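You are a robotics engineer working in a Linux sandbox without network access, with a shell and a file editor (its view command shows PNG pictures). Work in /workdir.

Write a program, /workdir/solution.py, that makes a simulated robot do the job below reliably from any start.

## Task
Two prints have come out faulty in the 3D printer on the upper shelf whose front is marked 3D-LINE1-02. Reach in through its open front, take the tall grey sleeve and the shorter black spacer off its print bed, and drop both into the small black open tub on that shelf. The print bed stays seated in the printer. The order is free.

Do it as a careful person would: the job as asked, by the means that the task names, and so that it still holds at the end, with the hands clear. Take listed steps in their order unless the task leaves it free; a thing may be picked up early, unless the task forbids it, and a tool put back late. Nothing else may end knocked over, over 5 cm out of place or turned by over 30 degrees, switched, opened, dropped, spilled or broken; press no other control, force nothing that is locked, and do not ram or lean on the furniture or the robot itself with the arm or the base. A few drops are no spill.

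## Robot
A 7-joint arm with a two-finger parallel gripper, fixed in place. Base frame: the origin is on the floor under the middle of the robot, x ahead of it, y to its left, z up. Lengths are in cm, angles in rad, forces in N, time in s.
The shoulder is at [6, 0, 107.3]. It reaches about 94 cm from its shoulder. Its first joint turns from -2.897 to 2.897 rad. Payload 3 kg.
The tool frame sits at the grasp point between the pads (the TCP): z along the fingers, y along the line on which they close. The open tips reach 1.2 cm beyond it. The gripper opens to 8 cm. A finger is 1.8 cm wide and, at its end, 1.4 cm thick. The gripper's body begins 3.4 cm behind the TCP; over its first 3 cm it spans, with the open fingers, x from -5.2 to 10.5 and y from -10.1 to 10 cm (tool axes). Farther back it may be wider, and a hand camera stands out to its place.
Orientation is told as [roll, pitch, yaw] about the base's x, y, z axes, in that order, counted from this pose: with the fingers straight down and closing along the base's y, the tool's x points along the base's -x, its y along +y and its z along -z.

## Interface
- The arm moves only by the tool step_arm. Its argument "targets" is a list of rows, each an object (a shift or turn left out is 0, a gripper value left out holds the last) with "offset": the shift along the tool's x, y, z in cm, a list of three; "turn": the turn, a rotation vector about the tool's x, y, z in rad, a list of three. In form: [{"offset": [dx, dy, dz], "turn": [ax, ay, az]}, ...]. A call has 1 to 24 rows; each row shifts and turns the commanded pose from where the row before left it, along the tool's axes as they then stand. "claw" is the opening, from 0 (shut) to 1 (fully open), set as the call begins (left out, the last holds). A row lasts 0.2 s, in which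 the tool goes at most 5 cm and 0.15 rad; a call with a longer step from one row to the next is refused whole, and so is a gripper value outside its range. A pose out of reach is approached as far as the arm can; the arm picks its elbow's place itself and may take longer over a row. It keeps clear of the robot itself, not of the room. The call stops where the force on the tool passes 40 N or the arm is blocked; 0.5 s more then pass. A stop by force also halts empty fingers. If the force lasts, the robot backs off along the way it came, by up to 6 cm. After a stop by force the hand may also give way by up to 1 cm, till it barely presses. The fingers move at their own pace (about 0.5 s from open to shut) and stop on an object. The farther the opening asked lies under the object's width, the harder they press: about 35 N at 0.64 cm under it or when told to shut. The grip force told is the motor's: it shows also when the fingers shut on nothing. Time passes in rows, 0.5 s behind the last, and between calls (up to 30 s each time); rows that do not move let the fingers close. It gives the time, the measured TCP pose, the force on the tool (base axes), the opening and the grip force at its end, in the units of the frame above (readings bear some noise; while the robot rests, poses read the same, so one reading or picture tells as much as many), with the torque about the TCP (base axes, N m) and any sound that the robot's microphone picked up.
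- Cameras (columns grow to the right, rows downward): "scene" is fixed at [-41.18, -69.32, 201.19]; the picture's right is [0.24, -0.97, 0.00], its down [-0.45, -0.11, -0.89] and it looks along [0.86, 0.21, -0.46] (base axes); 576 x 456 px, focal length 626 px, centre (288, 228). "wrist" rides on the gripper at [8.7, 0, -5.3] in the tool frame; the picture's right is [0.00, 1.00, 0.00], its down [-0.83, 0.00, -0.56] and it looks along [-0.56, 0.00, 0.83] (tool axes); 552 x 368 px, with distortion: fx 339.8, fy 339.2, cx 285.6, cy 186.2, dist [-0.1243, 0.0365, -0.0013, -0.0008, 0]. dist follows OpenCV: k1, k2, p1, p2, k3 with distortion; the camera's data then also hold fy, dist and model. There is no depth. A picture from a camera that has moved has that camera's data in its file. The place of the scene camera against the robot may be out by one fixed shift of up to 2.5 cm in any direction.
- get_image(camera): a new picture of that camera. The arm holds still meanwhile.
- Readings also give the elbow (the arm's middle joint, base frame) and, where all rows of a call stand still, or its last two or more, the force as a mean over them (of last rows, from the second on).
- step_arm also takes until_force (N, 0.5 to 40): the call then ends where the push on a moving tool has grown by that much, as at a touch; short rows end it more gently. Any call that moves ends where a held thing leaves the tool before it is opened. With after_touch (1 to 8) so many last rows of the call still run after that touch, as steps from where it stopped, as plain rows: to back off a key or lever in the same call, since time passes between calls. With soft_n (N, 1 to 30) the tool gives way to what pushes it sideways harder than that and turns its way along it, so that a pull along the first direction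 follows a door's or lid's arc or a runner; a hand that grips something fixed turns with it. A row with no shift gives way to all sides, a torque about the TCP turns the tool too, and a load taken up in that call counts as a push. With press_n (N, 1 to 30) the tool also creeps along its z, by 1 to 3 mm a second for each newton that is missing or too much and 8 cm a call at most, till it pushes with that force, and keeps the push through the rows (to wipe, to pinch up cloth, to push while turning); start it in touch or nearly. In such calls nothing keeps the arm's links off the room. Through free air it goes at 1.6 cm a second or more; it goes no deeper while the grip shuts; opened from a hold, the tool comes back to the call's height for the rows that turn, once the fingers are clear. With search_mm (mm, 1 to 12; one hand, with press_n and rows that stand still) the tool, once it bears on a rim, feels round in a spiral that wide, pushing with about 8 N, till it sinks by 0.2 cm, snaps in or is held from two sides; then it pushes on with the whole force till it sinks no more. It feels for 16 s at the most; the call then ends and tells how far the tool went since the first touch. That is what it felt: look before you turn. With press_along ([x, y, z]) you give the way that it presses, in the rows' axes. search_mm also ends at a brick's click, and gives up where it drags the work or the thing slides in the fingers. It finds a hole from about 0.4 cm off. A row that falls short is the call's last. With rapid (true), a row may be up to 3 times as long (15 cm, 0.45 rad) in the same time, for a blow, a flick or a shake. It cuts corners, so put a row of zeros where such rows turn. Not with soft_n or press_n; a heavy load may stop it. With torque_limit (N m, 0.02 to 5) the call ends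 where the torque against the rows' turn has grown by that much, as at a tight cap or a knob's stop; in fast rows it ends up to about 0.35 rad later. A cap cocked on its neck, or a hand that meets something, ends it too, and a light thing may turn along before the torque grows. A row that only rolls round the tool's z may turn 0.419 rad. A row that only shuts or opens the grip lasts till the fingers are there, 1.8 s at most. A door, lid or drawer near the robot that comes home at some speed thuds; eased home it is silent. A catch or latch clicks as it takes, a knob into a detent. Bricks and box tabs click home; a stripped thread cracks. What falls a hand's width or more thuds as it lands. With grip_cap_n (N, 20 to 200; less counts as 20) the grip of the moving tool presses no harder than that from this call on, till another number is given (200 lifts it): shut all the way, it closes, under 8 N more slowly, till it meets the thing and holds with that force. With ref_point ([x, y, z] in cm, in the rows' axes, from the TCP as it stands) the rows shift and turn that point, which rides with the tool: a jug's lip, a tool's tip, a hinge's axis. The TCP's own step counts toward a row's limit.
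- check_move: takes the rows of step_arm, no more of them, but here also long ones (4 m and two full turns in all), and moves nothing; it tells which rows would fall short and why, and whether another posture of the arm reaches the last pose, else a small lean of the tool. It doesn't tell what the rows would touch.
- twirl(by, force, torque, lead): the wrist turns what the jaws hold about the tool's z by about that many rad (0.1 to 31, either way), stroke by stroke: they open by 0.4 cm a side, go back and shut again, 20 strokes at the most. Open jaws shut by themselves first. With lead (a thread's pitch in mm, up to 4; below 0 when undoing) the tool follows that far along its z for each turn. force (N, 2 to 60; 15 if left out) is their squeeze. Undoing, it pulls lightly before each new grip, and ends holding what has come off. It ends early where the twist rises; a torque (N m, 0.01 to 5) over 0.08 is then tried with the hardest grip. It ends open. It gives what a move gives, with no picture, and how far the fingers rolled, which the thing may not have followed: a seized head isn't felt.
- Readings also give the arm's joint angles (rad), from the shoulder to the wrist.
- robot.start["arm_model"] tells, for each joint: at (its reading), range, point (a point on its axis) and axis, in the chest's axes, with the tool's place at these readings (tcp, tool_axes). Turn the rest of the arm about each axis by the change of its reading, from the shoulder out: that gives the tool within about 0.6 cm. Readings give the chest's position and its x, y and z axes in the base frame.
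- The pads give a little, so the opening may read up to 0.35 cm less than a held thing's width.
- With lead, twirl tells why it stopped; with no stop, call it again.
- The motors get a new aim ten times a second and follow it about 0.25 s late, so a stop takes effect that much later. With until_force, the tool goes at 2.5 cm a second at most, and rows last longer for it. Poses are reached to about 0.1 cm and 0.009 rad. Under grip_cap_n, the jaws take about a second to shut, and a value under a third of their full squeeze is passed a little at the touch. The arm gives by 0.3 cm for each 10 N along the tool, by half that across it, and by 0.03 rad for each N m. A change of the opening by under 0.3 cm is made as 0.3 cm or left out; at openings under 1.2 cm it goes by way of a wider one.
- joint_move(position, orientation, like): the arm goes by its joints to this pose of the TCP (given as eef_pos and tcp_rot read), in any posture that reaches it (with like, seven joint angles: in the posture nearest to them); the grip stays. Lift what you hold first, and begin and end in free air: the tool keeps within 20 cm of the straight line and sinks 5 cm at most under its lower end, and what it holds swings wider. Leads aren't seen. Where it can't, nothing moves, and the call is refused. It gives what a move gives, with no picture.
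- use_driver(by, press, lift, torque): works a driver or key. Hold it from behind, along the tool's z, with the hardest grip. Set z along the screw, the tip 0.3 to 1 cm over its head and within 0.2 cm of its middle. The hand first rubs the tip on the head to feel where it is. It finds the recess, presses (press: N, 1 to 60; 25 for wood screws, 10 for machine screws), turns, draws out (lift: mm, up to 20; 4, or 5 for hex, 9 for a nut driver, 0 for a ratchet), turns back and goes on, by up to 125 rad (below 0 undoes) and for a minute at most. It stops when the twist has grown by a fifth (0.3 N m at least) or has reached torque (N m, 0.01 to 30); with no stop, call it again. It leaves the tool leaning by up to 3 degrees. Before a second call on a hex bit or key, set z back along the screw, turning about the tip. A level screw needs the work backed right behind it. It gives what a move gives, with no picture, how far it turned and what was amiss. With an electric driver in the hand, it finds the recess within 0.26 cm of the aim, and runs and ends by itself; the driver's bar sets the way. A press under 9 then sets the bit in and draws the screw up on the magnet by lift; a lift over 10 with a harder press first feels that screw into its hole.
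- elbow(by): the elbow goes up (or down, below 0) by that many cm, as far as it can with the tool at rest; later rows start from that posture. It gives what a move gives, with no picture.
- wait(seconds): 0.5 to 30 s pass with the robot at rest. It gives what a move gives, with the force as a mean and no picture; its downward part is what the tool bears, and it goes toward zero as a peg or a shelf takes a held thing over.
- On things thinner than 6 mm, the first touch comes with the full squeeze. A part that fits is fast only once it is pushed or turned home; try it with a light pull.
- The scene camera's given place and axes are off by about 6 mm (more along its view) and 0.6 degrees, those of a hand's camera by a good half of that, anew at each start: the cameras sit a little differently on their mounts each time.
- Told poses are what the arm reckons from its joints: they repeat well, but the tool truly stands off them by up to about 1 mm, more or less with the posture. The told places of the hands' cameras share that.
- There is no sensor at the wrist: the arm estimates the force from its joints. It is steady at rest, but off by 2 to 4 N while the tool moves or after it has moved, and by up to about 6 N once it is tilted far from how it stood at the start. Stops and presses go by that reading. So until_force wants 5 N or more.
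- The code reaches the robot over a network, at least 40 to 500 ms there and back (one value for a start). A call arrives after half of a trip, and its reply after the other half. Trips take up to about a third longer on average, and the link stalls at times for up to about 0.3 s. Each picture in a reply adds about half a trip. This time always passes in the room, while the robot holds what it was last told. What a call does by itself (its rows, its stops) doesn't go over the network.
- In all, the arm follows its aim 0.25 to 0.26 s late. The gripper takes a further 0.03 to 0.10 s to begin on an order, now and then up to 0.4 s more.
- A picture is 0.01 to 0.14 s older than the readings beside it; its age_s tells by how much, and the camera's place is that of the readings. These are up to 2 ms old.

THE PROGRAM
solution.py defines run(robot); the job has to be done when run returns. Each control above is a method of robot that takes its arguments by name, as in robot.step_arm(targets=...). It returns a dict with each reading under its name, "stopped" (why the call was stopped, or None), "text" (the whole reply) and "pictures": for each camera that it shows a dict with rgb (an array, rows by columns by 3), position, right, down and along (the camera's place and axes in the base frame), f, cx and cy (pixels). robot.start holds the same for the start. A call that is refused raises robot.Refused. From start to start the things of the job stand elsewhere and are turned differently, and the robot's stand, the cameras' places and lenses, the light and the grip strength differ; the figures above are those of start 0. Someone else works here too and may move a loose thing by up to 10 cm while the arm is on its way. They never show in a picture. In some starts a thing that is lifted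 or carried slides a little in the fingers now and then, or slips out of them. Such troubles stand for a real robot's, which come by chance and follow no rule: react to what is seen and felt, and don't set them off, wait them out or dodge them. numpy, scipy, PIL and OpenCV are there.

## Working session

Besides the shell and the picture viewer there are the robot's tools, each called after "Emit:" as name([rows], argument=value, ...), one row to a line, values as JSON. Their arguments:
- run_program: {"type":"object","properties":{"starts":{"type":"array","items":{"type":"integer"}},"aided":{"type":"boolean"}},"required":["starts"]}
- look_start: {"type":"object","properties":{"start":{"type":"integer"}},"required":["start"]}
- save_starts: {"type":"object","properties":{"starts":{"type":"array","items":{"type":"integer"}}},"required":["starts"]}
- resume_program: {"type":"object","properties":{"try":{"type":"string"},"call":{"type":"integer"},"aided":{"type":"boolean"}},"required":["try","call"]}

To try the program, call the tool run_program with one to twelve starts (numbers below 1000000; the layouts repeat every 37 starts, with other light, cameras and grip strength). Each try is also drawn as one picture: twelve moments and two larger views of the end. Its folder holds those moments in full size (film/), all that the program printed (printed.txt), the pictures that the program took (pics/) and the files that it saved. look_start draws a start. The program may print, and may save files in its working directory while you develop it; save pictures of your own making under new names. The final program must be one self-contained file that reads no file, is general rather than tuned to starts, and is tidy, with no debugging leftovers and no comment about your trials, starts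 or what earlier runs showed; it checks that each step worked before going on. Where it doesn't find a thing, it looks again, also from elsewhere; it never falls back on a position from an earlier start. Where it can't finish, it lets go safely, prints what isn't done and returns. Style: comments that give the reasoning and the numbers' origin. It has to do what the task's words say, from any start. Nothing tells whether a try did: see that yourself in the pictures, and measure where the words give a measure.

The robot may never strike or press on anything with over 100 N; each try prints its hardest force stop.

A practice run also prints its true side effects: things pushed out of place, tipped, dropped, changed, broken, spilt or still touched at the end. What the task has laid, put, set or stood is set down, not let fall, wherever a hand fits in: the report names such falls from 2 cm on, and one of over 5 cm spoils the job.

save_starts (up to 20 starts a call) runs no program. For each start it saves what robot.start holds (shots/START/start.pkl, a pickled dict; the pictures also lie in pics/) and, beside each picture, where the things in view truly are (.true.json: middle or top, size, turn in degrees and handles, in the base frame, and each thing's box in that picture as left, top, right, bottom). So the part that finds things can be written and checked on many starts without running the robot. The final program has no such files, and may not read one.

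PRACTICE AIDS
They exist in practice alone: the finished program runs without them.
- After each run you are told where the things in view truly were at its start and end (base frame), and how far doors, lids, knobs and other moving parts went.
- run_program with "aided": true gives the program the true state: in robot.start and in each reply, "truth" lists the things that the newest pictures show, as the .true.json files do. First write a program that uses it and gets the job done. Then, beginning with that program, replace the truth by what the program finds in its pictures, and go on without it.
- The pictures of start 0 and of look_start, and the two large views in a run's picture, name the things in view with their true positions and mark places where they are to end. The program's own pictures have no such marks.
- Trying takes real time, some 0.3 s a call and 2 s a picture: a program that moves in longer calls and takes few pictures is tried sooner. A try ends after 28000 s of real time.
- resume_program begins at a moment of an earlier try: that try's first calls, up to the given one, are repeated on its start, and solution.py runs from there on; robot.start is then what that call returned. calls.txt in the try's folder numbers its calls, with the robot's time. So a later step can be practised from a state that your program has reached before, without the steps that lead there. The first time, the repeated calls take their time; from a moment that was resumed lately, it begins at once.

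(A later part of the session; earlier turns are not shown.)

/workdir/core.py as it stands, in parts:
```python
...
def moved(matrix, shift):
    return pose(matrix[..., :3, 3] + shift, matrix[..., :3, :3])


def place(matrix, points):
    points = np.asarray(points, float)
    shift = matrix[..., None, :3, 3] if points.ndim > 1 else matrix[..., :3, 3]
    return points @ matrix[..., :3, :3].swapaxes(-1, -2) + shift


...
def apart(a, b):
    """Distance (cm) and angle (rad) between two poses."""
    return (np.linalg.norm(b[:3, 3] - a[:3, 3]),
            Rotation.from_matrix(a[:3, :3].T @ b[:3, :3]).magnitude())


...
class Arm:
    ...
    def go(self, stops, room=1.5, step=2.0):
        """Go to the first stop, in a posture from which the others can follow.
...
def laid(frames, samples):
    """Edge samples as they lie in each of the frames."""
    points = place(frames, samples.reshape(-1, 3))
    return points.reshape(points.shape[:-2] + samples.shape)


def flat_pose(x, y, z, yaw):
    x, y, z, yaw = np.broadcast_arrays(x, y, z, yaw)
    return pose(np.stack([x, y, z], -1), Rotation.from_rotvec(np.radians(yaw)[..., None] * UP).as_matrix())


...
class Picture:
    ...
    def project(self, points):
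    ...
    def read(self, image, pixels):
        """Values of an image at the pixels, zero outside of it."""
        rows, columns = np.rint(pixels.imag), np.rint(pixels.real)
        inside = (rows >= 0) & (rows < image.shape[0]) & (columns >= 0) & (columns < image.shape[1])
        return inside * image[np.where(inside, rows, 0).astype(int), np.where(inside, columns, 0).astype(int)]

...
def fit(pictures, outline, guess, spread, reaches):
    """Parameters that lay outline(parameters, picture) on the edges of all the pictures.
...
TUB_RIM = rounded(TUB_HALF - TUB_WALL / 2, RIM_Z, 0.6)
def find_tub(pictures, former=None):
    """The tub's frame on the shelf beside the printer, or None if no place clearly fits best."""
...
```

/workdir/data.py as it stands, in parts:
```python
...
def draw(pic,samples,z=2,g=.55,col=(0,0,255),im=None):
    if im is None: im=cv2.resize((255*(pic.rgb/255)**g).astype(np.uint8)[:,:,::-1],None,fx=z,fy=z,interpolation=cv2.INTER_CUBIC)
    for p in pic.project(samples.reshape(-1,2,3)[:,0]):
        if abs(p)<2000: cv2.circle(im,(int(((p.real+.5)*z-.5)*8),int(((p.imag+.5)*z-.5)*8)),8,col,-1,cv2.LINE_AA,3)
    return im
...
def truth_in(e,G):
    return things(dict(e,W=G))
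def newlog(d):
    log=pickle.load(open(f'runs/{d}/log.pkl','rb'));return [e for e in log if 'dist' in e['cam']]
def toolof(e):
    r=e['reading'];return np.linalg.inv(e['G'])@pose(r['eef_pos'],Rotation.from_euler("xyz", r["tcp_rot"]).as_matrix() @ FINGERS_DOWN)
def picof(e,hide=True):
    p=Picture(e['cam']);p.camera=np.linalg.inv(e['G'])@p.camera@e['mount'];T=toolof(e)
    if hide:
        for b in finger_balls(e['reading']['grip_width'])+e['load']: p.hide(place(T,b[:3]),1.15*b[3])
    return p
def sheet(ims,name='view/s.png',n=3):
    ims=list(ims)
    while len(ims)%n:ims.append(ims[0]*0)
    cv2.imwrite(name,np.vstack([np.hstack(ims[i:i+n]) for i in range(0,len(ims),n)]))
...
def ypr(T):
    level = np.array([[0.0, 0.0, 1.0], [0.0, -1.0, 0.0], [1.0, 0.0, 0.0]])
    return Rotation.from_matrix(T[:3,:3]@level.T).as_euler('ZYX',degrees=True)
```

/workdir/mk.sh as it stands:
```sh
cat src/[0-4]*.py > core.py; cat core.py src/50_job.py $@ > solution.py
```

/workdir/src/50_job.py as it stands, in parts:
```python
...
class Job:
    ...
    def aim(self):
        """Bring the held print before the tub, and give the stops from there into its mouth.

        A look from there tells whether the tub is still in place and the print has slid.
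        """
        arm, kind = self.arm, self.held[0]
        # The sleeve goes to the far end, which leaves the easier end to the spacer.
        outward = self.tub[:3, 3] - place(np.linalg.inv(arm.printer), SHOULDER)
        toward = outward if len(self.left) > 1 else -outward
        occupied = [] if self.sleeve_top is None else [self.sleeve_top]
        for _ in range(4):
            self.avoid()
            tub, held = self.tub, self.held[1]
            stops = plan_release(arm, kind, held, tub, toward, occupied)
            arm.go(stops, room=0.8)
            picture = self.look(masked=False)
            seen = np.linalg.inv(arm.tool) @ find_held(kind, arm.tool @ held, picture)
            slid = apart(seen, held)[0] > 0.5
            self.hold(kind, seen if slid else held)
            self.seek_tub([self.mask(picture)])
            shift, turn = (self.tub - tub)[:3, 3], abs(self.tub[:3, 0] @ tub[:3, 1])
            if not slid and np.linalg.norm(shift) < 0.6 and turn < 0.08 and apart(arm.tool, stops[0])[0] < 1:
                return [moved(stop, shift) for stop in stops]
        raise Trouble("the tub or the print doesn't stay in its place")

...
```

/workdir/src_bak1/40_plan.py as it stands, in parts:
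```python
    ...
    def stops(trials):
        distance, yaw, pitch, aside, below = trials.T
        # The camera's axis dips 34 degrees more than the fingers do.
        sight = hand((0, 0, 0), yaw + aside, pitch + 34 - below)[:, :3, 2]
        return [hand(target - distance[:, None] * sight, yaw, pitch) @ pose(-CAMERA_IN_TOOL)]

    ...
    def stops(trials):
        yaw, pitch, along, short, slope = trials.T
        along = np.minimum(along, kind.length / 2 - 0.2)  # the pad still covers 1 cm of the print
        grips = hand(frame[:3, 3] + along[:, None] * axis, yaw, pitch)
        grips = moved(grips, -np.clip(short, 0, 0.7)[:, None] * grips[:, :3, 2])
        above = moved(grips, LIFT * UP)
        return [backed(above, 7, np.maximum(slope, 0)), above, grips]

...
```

```bash
cd /workdir && cat runs/018_start67/printed.txt; cat runs/018_start67/calls.txt | cut -c1-150 | head -100; python - <<'E'
from data import *
np.set_printoptions(suppress=True,precision=2,linewidth=200)
L=newlog('018_start67')
for i,e in enumerate(L):
    print(i,e['tag'],e['reading']['clock'],e['reading']['grip_width'],toolof(e)[:3,3],ypr(toolof(e)),None if e['tub'] is None else (e['tub'][:2,3],round(np.degrees(np.arctan2(e['tub'][1,0],e['tub'][0,0])))),e['held'] and e['held'][1][:3,3],truth_in(e,e['G']))
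E
```

```text
Trying again: the tub or the print doesn't stay in its place.
Trying again: the tub or the print doesn't stay in its place.
1 26.8 s step_arm
2 29.9 s step_arm
3 30.1 s get_image
4 34.9 s step_arm
5 35.2 s get_image
6 38.1 s step_arm
7 38.3 s get_image
8 40.5 s step_arm
9 40.7 s get_image
10 43.8 s step_arm
11 43.9 s get_image
12 47.0 s step_arm
13 47.1 s get_image
14 55.4 s step_arm
15 58.5 s step_arm
16 58.8 s get_image
17 61.0 s step_arm
18 61.2 s get_image
19 63.7 s step_arm
20 63.9 s get_image
21 65.8 s step_arm
22 66.9 s step_arm
23 69.0 s step_arm
24 77.3 s step_arm
25 77.5 s get_image
26 81.2 s step_arm
27 81.4 s get_image
28 88.0 s step_arm
29 88.2 s get_image
30 91.8 s step_arm
31 92.0 s get_image
32 98.4 s step_arm
33 98.6 s get_image
34 102.1 s step_arm
35 102.3 s get_image
36 109.0 s step_arm
37 109.2 s get_image
38 112.8 s step_arm
39 113.0 s get_image
40 117.2 s wait
41 122.0 s step_arm
42 122.2 s get_image
43 125.8 s step_arm
44 126.1 s get_image
45 132.3 s step_arm
46 132.6 s get_image
47 136.2 s step_arm
48 136.4 s get_image
49 143.2 s step_arm
50 143.4 s get_image
51 147.1 s step_arm
52 147.3 s get_image
53 153.9 s step_arm
54 154.2 s get_image
55 157.9 s step_arm
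56 158.1 s get_image
57 162.6 s wait
58 167.3 s step_arm
59 167.5 s get_image
60 171.1 s step_arm
61 171.3 s get_image
62 177.8 s step_arm
63 178.1 s get_image
64 183.4 s step_arm
65 184.9 s step_arm
66 188.9 s step_arm
67 190.6 s step_arm
68 190.8 s get_image
69 195.8 s step_arm
70 196.0 s get_image
71 201.4 s step_arm
72 201.6 s get_image
73 206.1 s step_arm
74 209.8 s step_arm
75 209.9 s get_image
76 212.2 s step_arm
77 212.4 s get_image
78 214.9 s step_arm
79 215.1 s get_image
80 216.9 s step_arm
81 218.1 s step_arm
82 221.2 s step_arm
83 227.1 s step_arm
84 227.3 s get_image
85 232.9 s step_arm
86 234.6 s step_arm
87 239.1 s step_arm
88 241.1 s step_arm
89 241.2 s get_image
90 245.4 s step_arm
91 245.6 s get_image
92 250.2 s step_arm
0 survey<run 29.9 8.0 [-25.05  10.49 156.79] [-34.9   12.82   0.09] None None {'sleeve': (array([ -6.01,   0.39, 151.7 ]), 0), 'tub': (array([-14.73, -36.14, 142.8 ]), np.float64(1.8755794732230129)), 'spacer': (array([ -6.34,   9.4 , 150.5 ]), 0)}
1 look_from<survey 34.9 8.0 [-36.03 -13.13 153.66] [-24.72  29.9   -0.16] None None {'sleeve': (array([ -3.94,  -1.39, 151.7 ]), 0), 'tub': (array([-12.01, -38.08, 142.8 ]), np.float64(2.885075316701773)), 'spacer': (array([ -4.42,   7.61, 150.5 ]), 0)}
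2 look_from<survey 38.1 8.0 [-26.47 -24.89 156.61] [-40.02  20.1    0.04] None None {'sleeve': (array([ -3.94,  -1.39, 151.7 ]), 0), 'tub': (array([-12.01, -38.08, 142.8 ]), np.float64(2.885075316701773)), 'spacer': (array([ -4.42,   7.61, 150.5 ]), 0)}
3 look_from<survey 40.5 8.0 [-21.35 -26.48 155.53] [-49.    30.01   0.07] None None {'sleeve': (array([ -3.94,  -1.39, 151.7 ]), 0), 'tub': (array([-12.01, -38.08, 142.8 ]), np.float64(2.885075316701773)), 'spacer': (array([ -4.42,   7.61, 150.5 ]), 0)}
4 look_from<survey 43.8 8.0 [-24.36 -12.46 153.92] [-24.33  21.88   0.  ] None None {'sleeve': (array([ -3.94,  -1.39, 151.7 ]), 0), 'tub': (array([-12.01, -38.08, 142.8 ]), np.float64(2.885075316701773)), 'spacer': (array([ -4.42,   7.61, 150.5 ]), 0)}
5 look_from<survey 47.0 8.0 [-19.64   2.3  156.06] [-4.63 15.97 -0.11] None None {'sleeve': (array([ -3.94,  -1.39, 151.7 ]), 0), 'tub': (array([-12.01, -38.08, 142.8 ]), np.float64(2.885075316701773)), 'spacer': (array([ -4.42,   7.61, 150.5 ]), 0)}
6 sight<pick 58.5 6.0 [-11.37  -1.78 152.9 ] [ 2.29 21.7   0.11] (array([-12.5 , -38.14]), -177) None {'sleeve': (array([ -4.5 ,  -1.48, 151.7 ]), 0), 'tub': (array([-12.5 , -38.18, 142.8 ]), np.float64(2.995062925521111)), 'spacer': (array([ -4.99,   7.52, 150.5 ]), 0)}
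7 sight<pick 61.0 6.0 [ -8.03  -1.57 152.86] [ 2.15 21.41 -0.31] (array([-12.5 , -38.14]), -177) None {'sleeve': (array([ -4.5 ,  -1.48, 151.7 ]), 0), 'tub': (array([-12.5 , -38.18, 142.8 ]), np.float64(2.995062925521111)), 'spacer': (array([ -4.99,   7.52, 150.5 ]), 0)}
8 sight<pick 63.7 6.0 [ -4.47  -1.39 152.25] [ 2.81 21.7   0.16] (array([-12.5 , -38.14]), -177) None {'sleeve': (array([ -4.5 ,  -1.48, 151.7 ]), 0), 'tub': (array([-12.5 , -38.18, 142.8 ]), np.float64(2.995062925521111)), 'spacer': (array([ -4.99,   7.52, 150.5 ]), 0)}
9 aim<drop 77.3 2.26 [-15.08 -34.66 153.5 ] [-67.69  27.26   8.33] (array([-12.5 , -38.14]), -177) [-0.54  0.    0.12] {'sleeve': (array([-15.1 , -34.58, 153.  ]), 9), 'tub': (array([-12.5 , -38.18, 142.8 ]), np.float64(2.995062925521111)), 'spacer': (array([ -4.99,   7.52, 150.5 ]), 0)}
10 look_from<seek_tub 81.2 2.26 [-16.47 -27.45 152.27] [-64.35  34.88   0.28] (array([-12.5 , -38.14]), -177) [-0.54  0.    0.12] {'sleeve': (array([-16.6 , -27.28, 151.7 ]), 13), 'tub': (array([-12.5 , -38.18, 142.8 ]), np.float64(2.995062925521111)), 'spacer': (array([ -4.99,   7.52, 150.5 ]), 0)}
11 aim<drop 88.0 2.26 [-14.82 -34.64 153.38] [-68.74  27.49   5.59] (array([-12.58, -38.14]), -177) [-0.54  0.    0.12] {'sleeve': (array([-14.8 , -34.58, 152.8 ]), 8), 'tub': (array([-12.5 , -38.18, 142.8 ]), np.float64(2.995062925521111)), 'spacer': (array([ -4.99,   7.52, 150.5 ]), 0)}
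12 look_from<seek_tub 91.8 2.26 [-16.57 -27.43 152.32] [-64.41  35.     0.28] (array([-12.58, -38.14]), -177) [-0.54  0.    0.12] {'sleeve': (array([-16.6 , -27.28, 151.8 ]), 14), 'tub': (array([-12.5 , -38.18, 142.8 ]), np.float64(2.995062925521111)), 'spacer': (array([ -4.99,   7.52, 150.5 ]), 0)}
13 aim<drop 98.4 2.26 [-14.72 -34.63 153.4 ] [-68.85  27.56   5.82] (array([-12.6 , -38.12]), -177) [-0.54  0.    0.12] {'sleeve': (array([-14.7 , -34.58, 152.9 ]), 8), 'tub': (array([-12.5 , -38.18, 142.8 ]), np.float64(2.995062925521111)), 'spacer': (array([ -4.99,   7.52, 150.5 ]), 0)}
14 look_from<seek_tub 102.1 2.26 [-16.55 -27.4  152.22] [-64.45  35.11  -0.2 ] (array([-12.6 , -38.12]), -177) [-0.54  0.    0.12] {'sleeve': (array([-16.6 , -27.28, 151.7 ]), 14), 'tub': (array([-12.5 , -38.18, 142.8 ]), np.float64(2.995062925521111)), 'spacer': (array([ -4.99,   7.52, 150.5 ]), 0)}
15 aim<drop 109.0 2.26 [-14.81 -34.64 153.45] [-68.56  27.93   6.01] (array([-12.59, -38.11]), 4) [-0.54  0.    0.12] {'sleeve': (array([-14.8 , -34.58, 152.9 ]), 8), 'tub': (array([-12.5 , -38.18, 142.8 ]), np.float64(2.995062925521111)), 'spacer': (array([ -4.99,   7.52, 150.5 ]), 0)}
16 look_from<seek_tub 112.8 2.26 [-16.41 -27.37 152.27] [-64.6   34.88  -0.16] (array([-12.59, -38.11]), 4) [-0.54  0.    0.12] {'sleeve': (array([-16.5 , -27.28, 151.8 ]), 13), 'tub': (array([-12.5 , -38.18, 142.8 ]), np.float64(2.995062925521111)), 'spacer': (array([ -4.99,   7.52, 150.5 ]), 0)}
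17 aim<drop 122.0 2.26 [-14.94 -34.61 153.39] [-68.61  27.29   5.72] (array([-12.6 , -38.12]), 3) [-0.54  0.    0.12] {'sleeve': (array([-14.9 , -34.58, 152.9 ]), 9), 'tub': (array([-12.5 , -38.18, 142.8 ]), np.float64(2.995062925521111)), 'spacer': (array([ -4.99,   7.52, 150.5 ]), 0)}
18 look_from<seek_tub 125.8 2.26 [-16.5  -27.42 152.3 ] [-64.27  35.22   0.36] (array([-12.6 , -38.12]), 3) [-0.54  0.    0.12] {'sleeve': (array([-16.5 , -27.28, 151.8 ]), 15), 'tub': (array([-12.5 , -38.18, 142.8 ]), np.float64(2.995062925521111)), 'spacer': (array([ -4.99,   7.52, 150.5 ]), 0)}
19 aim<drop 132.3 2.26 [-14.81 -34.66 153.43] [-68.72  27.7    5.39] (array([-12.6 , -38.12]), 3) [-0.54  0.    0.12] {'sleeve': (array([-14.8 , -34.58, 152.9 ]), 9), 'tub': (array([-12.5 , -38.18, 142.8 ]), np.float64(2.995062925521111)), 'spacer': (array([ -4.99,   7.52, 150.5 ]), 0)}
20 look_from<seek_tub 136.2 2.26 [-16.49 -27.35 152.28] [-64.43  35.     0.2 ] (array([-12.6 , -38.12]), 3) [-0.54  0.    0.12] {'sleeve': (array([-16.5 , -27.28, 151.7 ]), 15), 'tub': (array([-12.5 , -38.18, 142.8 ]), np.float64(2.995062925521111)), 'spacer': (array([ -4.99,   7.52, 150.5 ]), 0)}
21 aim<drop 143.2 2.26 [-14.85 -34.61 153.47] [-68.64  27.59   5.99] (array([-12.59, -38.12]), 3) [-0.54  0.    0.12] {'sleeve': (array([-14.8 , -34.58, 152.9 ]), 10), 'tub': (array([-12.5 , -38.18, 142.8 ]), np.float64(2.995062925521111)), 'spacer': (array([ -4.99,   7.52, 150.5 ]), 0)}
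22 look_from<seek_tub 147.1 2.26 [-16.48 -27.46 152.2 ] [-64.21  35.23  -0.  ] (array([-12.59, -38.12]), 3) [-0.54  0.    0.12] {'sleeve': (array([-16.5 , -27.38, 151.7 ]), 16), 'tub': (array([-12.5 , -38.18, 142.8 ]), np.float64(2.995062925521111)), 'spacer': (array([ -4.99,   7.52, 150.5 ]), 0)}
23 aim<drop 153.9 2.26 [-14.83 -34.59 153.49] [-68.95  27.55   5.88] (array([-12.6 , -38.12]), 3) [-0.54  0.    0.12] {'sleeve': (array([-14.8 , -34.58, 152.9 ]), 10), 'tub': (array([-12.5 , -38.18, 142.8 ]), np.float64(2.995062925521111)), 'spacer': (array([ -4.99,   7.52, 150.5 ]), 0)}
24 look_from<seek_tub 157.9 2.26 [-16.52 -27.44 152.24] [-64.49  34.59  -0.16] (array([-12.6 , -38.12]), 3) [-0.54  0.    0.12] {'sleeve': (array([-16.6 , -27.28, 151.7 ]), 15), 'tub': (array([-12.5 , -38.18, 142.8 ]), np.float64(2.995062925521111)), 'spacer': (array([ -4.99,   7.52, 150.5 ]), 0)}
25 aim<drop 167.3 2.26 [-15.09 -34.67 153.46] [-69.42  27.08   8.1 ] (array([-12.6 , -38.15]), 4) [-0.54  0.    0.12] {'sleeve': (array([-15.1 , -34.58, 152.9 ]), 11), 'tub': (array([-12.5 , -38.18, 142.8 ]), np.float64(2.995062925521111)), 'spacer': (array([ -4.99,   7.52, 150.5 ]), 0)}
26 look_from<seek_tub 171.1 2.26 [-16.5  -27.45 152.26] [-64.35  35.28  -0.08] (array([-12.6 , -38.15]), 4) [-0.54  0.    0.12] {'sleeve': (array([-16.6 , -27.28, 151.7 ]), 16), 'tub': (array([-12.5 , -38.18, 142.8 ]), np.float64(2.995062925521111)), 'spacer': (array([ -4.99,   7.52, 150.5 ]), 0)}
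27 aim<drop 177.8 2.26 [-14.94 -34.54 153.41] [-69.8   27.43   5.27] (array([-12.6 , -38.12]), 3) [-0.54  0.    0.12] {'sleeve': (array([-15.  , -34.48, 152.8 ]), 10), 'tub': (array([-12.5 , -38.18, 142.8 ]), np.float64(2.995062925521111)), 'spacer': (array([ -4.99,   7.52, 150.5 ]), 0)}
28 check_tub<drop 190.6 7.95 [-15.07 -34.81 153.39] [-69.3   27.56   5.17] (array([-12.71, -38.16]), 7) None {'sleeve': (array([-11.9 , -37.18, 140.6 ]), 93), 'tub': (array([-12.5 , -37.58, 142.8 ]), np.float64(3.995062925521111)), 'spacer': (array([ -4.99,   7.52, 150.5 ]), 0)}
29 look_again<check_tub 195.8 7.95 [-27.06 -24.88 156.6 ] [-39.99  19.81  -0.1 ] (array([-12.59, -37.59]), 4) None {'sleeve': (array([-11.9 , -37.18, 140.6 ]), 93), 'tub': (array([-12.5 , -37.58, 142.8 ]), np.float64(3.995062925521111)), 'spacer': (array([ -4.99,   7.52, 150.5 ]), 0)}
30 look_again<seek_prints 201.4 7.95 [-20.04   2.18 156.08] [-4.71 16.09 -0.23] (array([-12.59, -37.59]), 4) None {'sleeve': (array([-11.9 , -37.18, 140.6 ]), 93), 'tub': (array([-12.5 , -37.58, 142.8 ]), np.float64(3.995062925521111)), 'spacer': (array([ -4.99,   7.52, 150.5 ]), 0)}
31 sight<pick 209.8 5.45 [-11.95   7.76 152.24] [-0.5  27.2   0.24] (array([-12.59, -37.59]), 4) None {'sleeve': (array([-11.9 , -37.18, 140.6 ]), 93), 'tub': (array([-12.5 , -37.58, 142.8 ]), np.float64(3.995062925521111)), 'spacer': (array([ -4.99,   7.52, 150.5 ]), 0)}
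32 sight<pick 212.2 5.45 [ -8.53   7.55 152.23] [-0.78 26.92 -0.2 ] (array([-12.59, -37.59]), 4) None {'sleeve': (array([-11.9 , -37.18, 140.6 ]), 93), 'tub': (array([-12.5 , -37.58, 142.8 ]), np.float64(3.995062925521111)), 'spacer': (array([ -4.99,   7.52, 150.5 ]), 0)}
33 sight<pick 214.9 5.45 [ -4.99   7.59 151.45] [-0.56 26.63  0.2 ] (array([-12.59, -37.59]), 4) None {'sleeve': (array([-11.9 , -37.18, 140.6 ]), 93), 'tub': (array([-12.5 , -37.58, 142.8 ]), np.float64(3.995062925521111)), 'spacer': (array([ -4.99,   7.52, 150.5 ]), 0)}
34 aim<drop 227.1 1.8 [-16.47 -30.89 152.65] [-51.72  27.6   -4.19] (array([-12.59, -37.59]), 4) [-0.87  0.    0.42] {'sleeve': (array([-11.9 , -37.18, 140.6 ]), 93), 'tub': (array([-12.5 , -37.58, 142.8 ]), np.float64(3.995062925521111)), 'spacer': (array([-16.6 , -30.98, 151.7 ]), 4)}
35 check_tub<drop 241.1 8.0 [-16.44 -30.89 152.59] [-52.18  27.72  -4.18] (array([-12.59, -37.55]), 4) None {'sleeve': (array([-11.9 , -37.18, 140.6 ]), 93), 'tub': (array([-12.6 , -37.58, 142.8 ]), np.float64(3.995062925521111)), 'spacer': (array([-13.6 , -35.48, 143.1 ]), 31)}
36 look_again<check_tub 245.4 8.0 [-27.04 -25.07 156.62] [-39.56  20.21   0.4 ] (array([-12.65, -37.54]), 4) None {'sleeve': (array([-11.9 , -37.18, 140.6 ]), 93), 'tub': (array([-12.6 , -37.58, 142.8 ]), np.float64(3.995062925521111)), 'spacer': (array([-13.6 , -35.48, 143.1 ]), 31)}
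```

```bash
cd /workdir && cat > t40.py <<'E'
from data import *
import sys
np.set_printoptions(suppress=True,precision=2,linewidth=200)
L=newlog(sys.argv[1]);ims=[]
for i in map(int,sys.argv[2].split(',')):
    e=L[i];p=picof(e);im=draw(p,laid(e['tub'],TUB_RIM),z=1) if e['tub'] is not None else draw(p,np.zeros((0,2,3)),z=1)
    im[p.free==0]=im[p.free==0]*0.6+(60,0,0);cv2.putText(im,f"{i} {e['tag']}",(5,20),0,0.6,(0,255,255),2);ims.append(im)
sheet(ims)
E
python t40.py 018_start67 9,10,27,28,29,35
```

```text
(no output)
```

View /workdir/view/s.png

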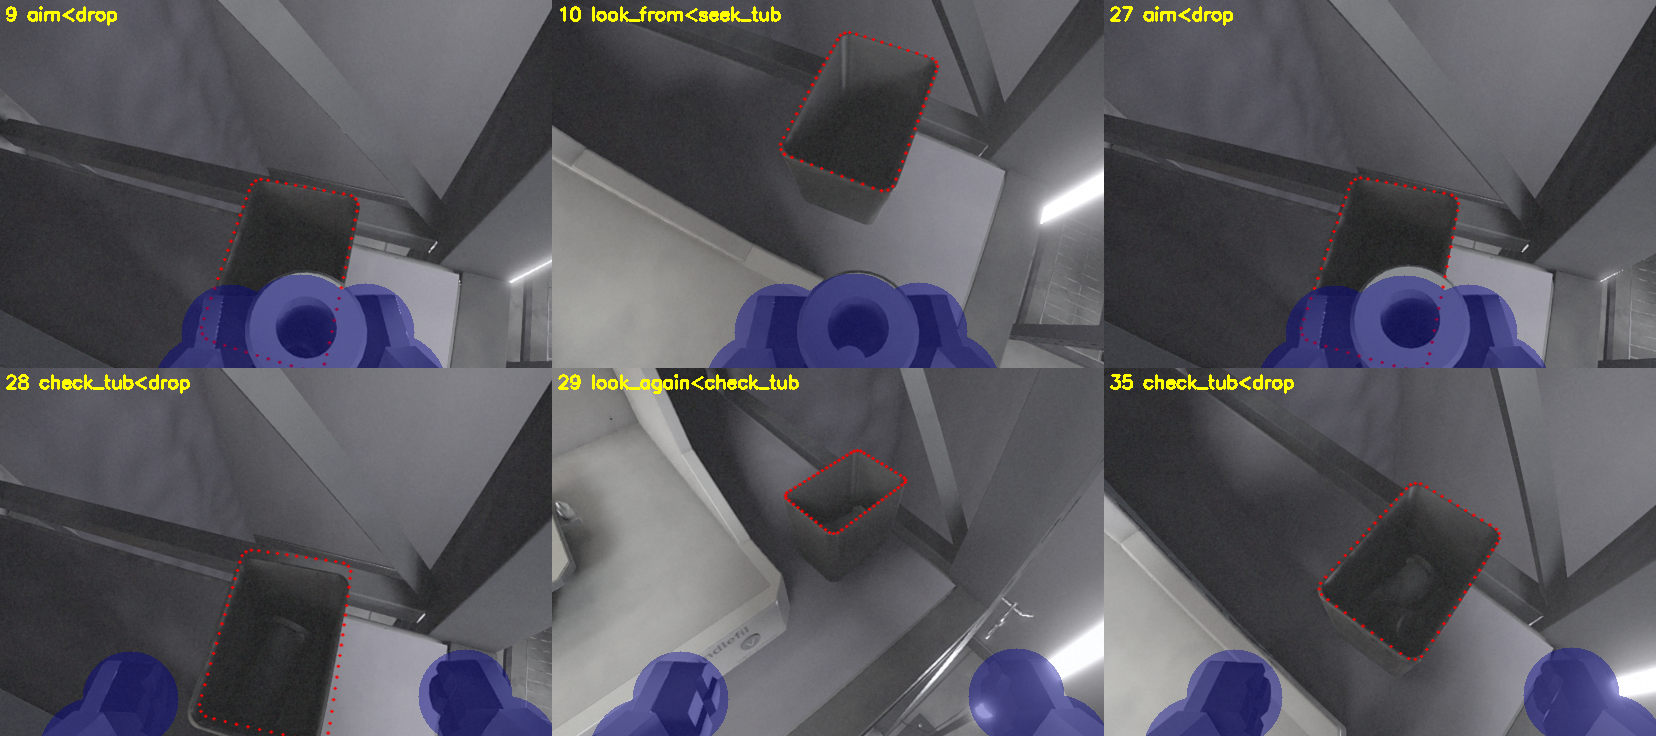

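```bash
cd /workdir && ls runs | sed 's/_start.*//' | sort | uniq -c; cat > t41.py <<'E'
from data import *
import sys
from multiprocessing import Pool
np.set_printoptions(suppress=True,precision=2,linewidth=200)
def f(d):
    out=[]
    try:L=newlog(d)
    except Exception as e: return out
    for i,e in enumerate(L):
        if 'G' in e and e['tag'].startswith('aim') and e['truth'] and e.get('tub') is not None:
            K=truth_in(e,e['G'])
            if 'tub' not in K: continue
            p=picof(e);T=flat_pose(*K['tub'][0][:2],0,K['tub'][1]);
            if abs(T[:3,0]@e['tub'][:3,0])<0.7: T=T@flat_pose(0,0,0,90)
            def chk(F):
                yaw=np.degrees(np.arctan2(F[1,0],F[0,0]))
                x,share=fit([p],lambda x,_: laid(flat_pose(x[0],x[1],0,x[2]),TUB_RIM),(*F[:2,3],yaw),(1,1,8),(10,5,2.5))
                G=flat_pose(x[0],x[1],0,x[2]);iv=p.read(p.free,p.project(laid(G,TUB_RIM)[:,0])).mean()
                return share,iv,share/max(iv,.3),np.linalg.norm((G-T)[:2,3])
            good=chk(e['tub']);r=np.random.default_rng(0);bad=[]
            for k in range(20):
                a=r.uniform(0,6.3);D=r.uniform(1.5,6)
                b=chk(moved(T,(D*np.cos(a),D*np.sin(a),0))@flat_pose(0,0,0,r.normal()*15))
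                if b[3]>0.7: bad.append(b)
            bad=np.array(bad);w=bad[bad[:,2].argmax()]
            out.append((d,i,np.array(good),w,find_tub([p],e['tub']) is not None))
            if len(out)>=2:break
    return out
if __name__=='__main__':
    ds=sorted(os.path.basename(x) for x in glob.glob('runs/01[5-8]_*'))
    for o in Pool(2).imap(f,ds):
        for x in o:print(*x,flush=True)
E
OMP_NUM_THREADS=1 timeout 560 python t41.py
```

```text
      1 002
      1 004
      2 005
      3 006
      1 007
      1 008
      1 009
      1 010
     12 011
     12 012
      3 015
     12 016
     12 017
      6 018
018_start45 9 [0.57 0.7  0.82 0.07] [0.27 0.8  0.34 2.57] True
018_start45 10 [0.57 0.72 0.8  0.09] [0.27 0.82 0.33 2.64] True
018_start64 9 [0.48 0.6  0.81 0.09] [0.24 0.47 0.5  2.19] True
018_start64 15 [0.65 0.73 0.88 0.07] [0.35 0.6  0.59 1.87] True
018_start67 9 [0.34 0.58 0.57 0.24] [0.25 0.6  0.42 5.25] False
018_start67 11 [0.28 0.58 0.48 0.26] [0.17 0.7  0.24 1.09] False
018_start68 9 [0.48 0.62 0.78 0.03] [0.23 0.73 0.32 2.1 ] True
018_start68 16 [0.8 1.  0.8 0.2] [0.33 0.7  0.48 2.07] True
018_start73 9 [0.63 0.7  0.9  0.11] [0.32 0.75 0.42 1.27] True
018_start73 17 [0.95 1.   0.95 0.09] [0.28 0.7  0.4  1.97] True
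018_start74 9 [0.72 0.8  0.9  0.06] [0.27 0.7  0.39 1.75] True
018_start74 10 [0.74 0.85 0.87 0.05] [0.22 0.72 0.3  5.97] True
```

```bash
cd /workdir && python - <<'E'
s=open('src/50_job.py').read()
old='''            if not slid and np.linalg.norm(shift) < 0.6 and turn < 0.08 and apart(arm.tool, stops[0])[0] < 1:
                return [moved(stop, shift) for stop in stops]
'''
new='''            if not slid and np.linalg.norm(shift) < 0.6 and turn < 0.08:
                if apart(arm.tool, stops[0])[0] > 1:  # the load hid the tub: it was seen from elsewhere
                    arm.go(stops, room=0.8)
                return [moved(stop, shift) for stop in stops]
'''
assert old in s
open('src/50_job.py','w').write(s.replace(old,new))
E
sh mk.sh devlog.py
cat > summ.py <<'E'
from data import *
import sys
np.set_printoptions(suppress=True,precision=1,linewidth=200)
for d in sorted(glob.glob(f'runs/{sys.argv[1]}_*')):
    d=os.path.basename(d)
    try:L=newlog(d)
    except Exception: print(d,'no log');continue
    last={}
    for e in L:
        if e['truth']:
            K=truth_in(e,e['G'])
            for k,v in K.items(): last[k]=v
    s=''
    if 'tub' in last:
        T=np.linalg.inv(flat_pose(*last['tub'][0][:2],0,last['tub'][1]))
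        for k in('sleeve','spacer'):
            if k in last: s+=f" {k} {place(T,last[k][0])} t{last[k][1]}"
    print(d,int(d.split('start')[1])%37,len(L),s,'|',' '.join(e['tag'].split('<')[0][:2] for e in L[6:]),'|',open(f'runs/{d}/printed.txt').read().replace('\n',' ')[:400])
E
python summ.py 018
```

```text
018_start45 8 20  sleeve [  1.1   0.4 140.7] t93 spacer [ -1.    2.2 143. ] t26 | si si si ai ai ch lo lo si si si ai ch lo | 
018_start64 27 18  sleeve [  0.9   0.6 142.5] t0 spacer [ -0.8  -1.8 141.3] t0 | si si si ai ch lo si si si ai ch lo | 
018_start67 30 37  sleeve [  0.7   0.4 140.6] t93 spacer [ -0.9   2.2 143.1] t31 | si si si ai lo ai lo ai lo ai lo ai lo ai lo ai lo ai lo ai lo ai ch lo lo si si si ai ch lo | Trying again: the tub or the print doesn't stay in its place. Trying again: the tub or the print doesn't stay in its place. 
018_start68 31 19  sleeve [  1.2  -0.6 140.7] t93 spacer [ -0.8   3.  142.8] t34 | si si si ai ch lo lo si si si ai ch lo | 
018_start73 36 20  sleeve [  0.8  -0.6 140.6] t93 spacer [ -0.8  -2.2 143.2] t36 | si si si ai ch lo lo lo si si si ai ch lo | 
018_start74 0 21  sleeve [ -0.2  -2.3 142.5] t0 spacer [  0.7   0.9 141.3] t0 | si si si ai ai ch lo si lo si si si ai ch lo | Trying again: the black spacer is no longer where it was. 
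```

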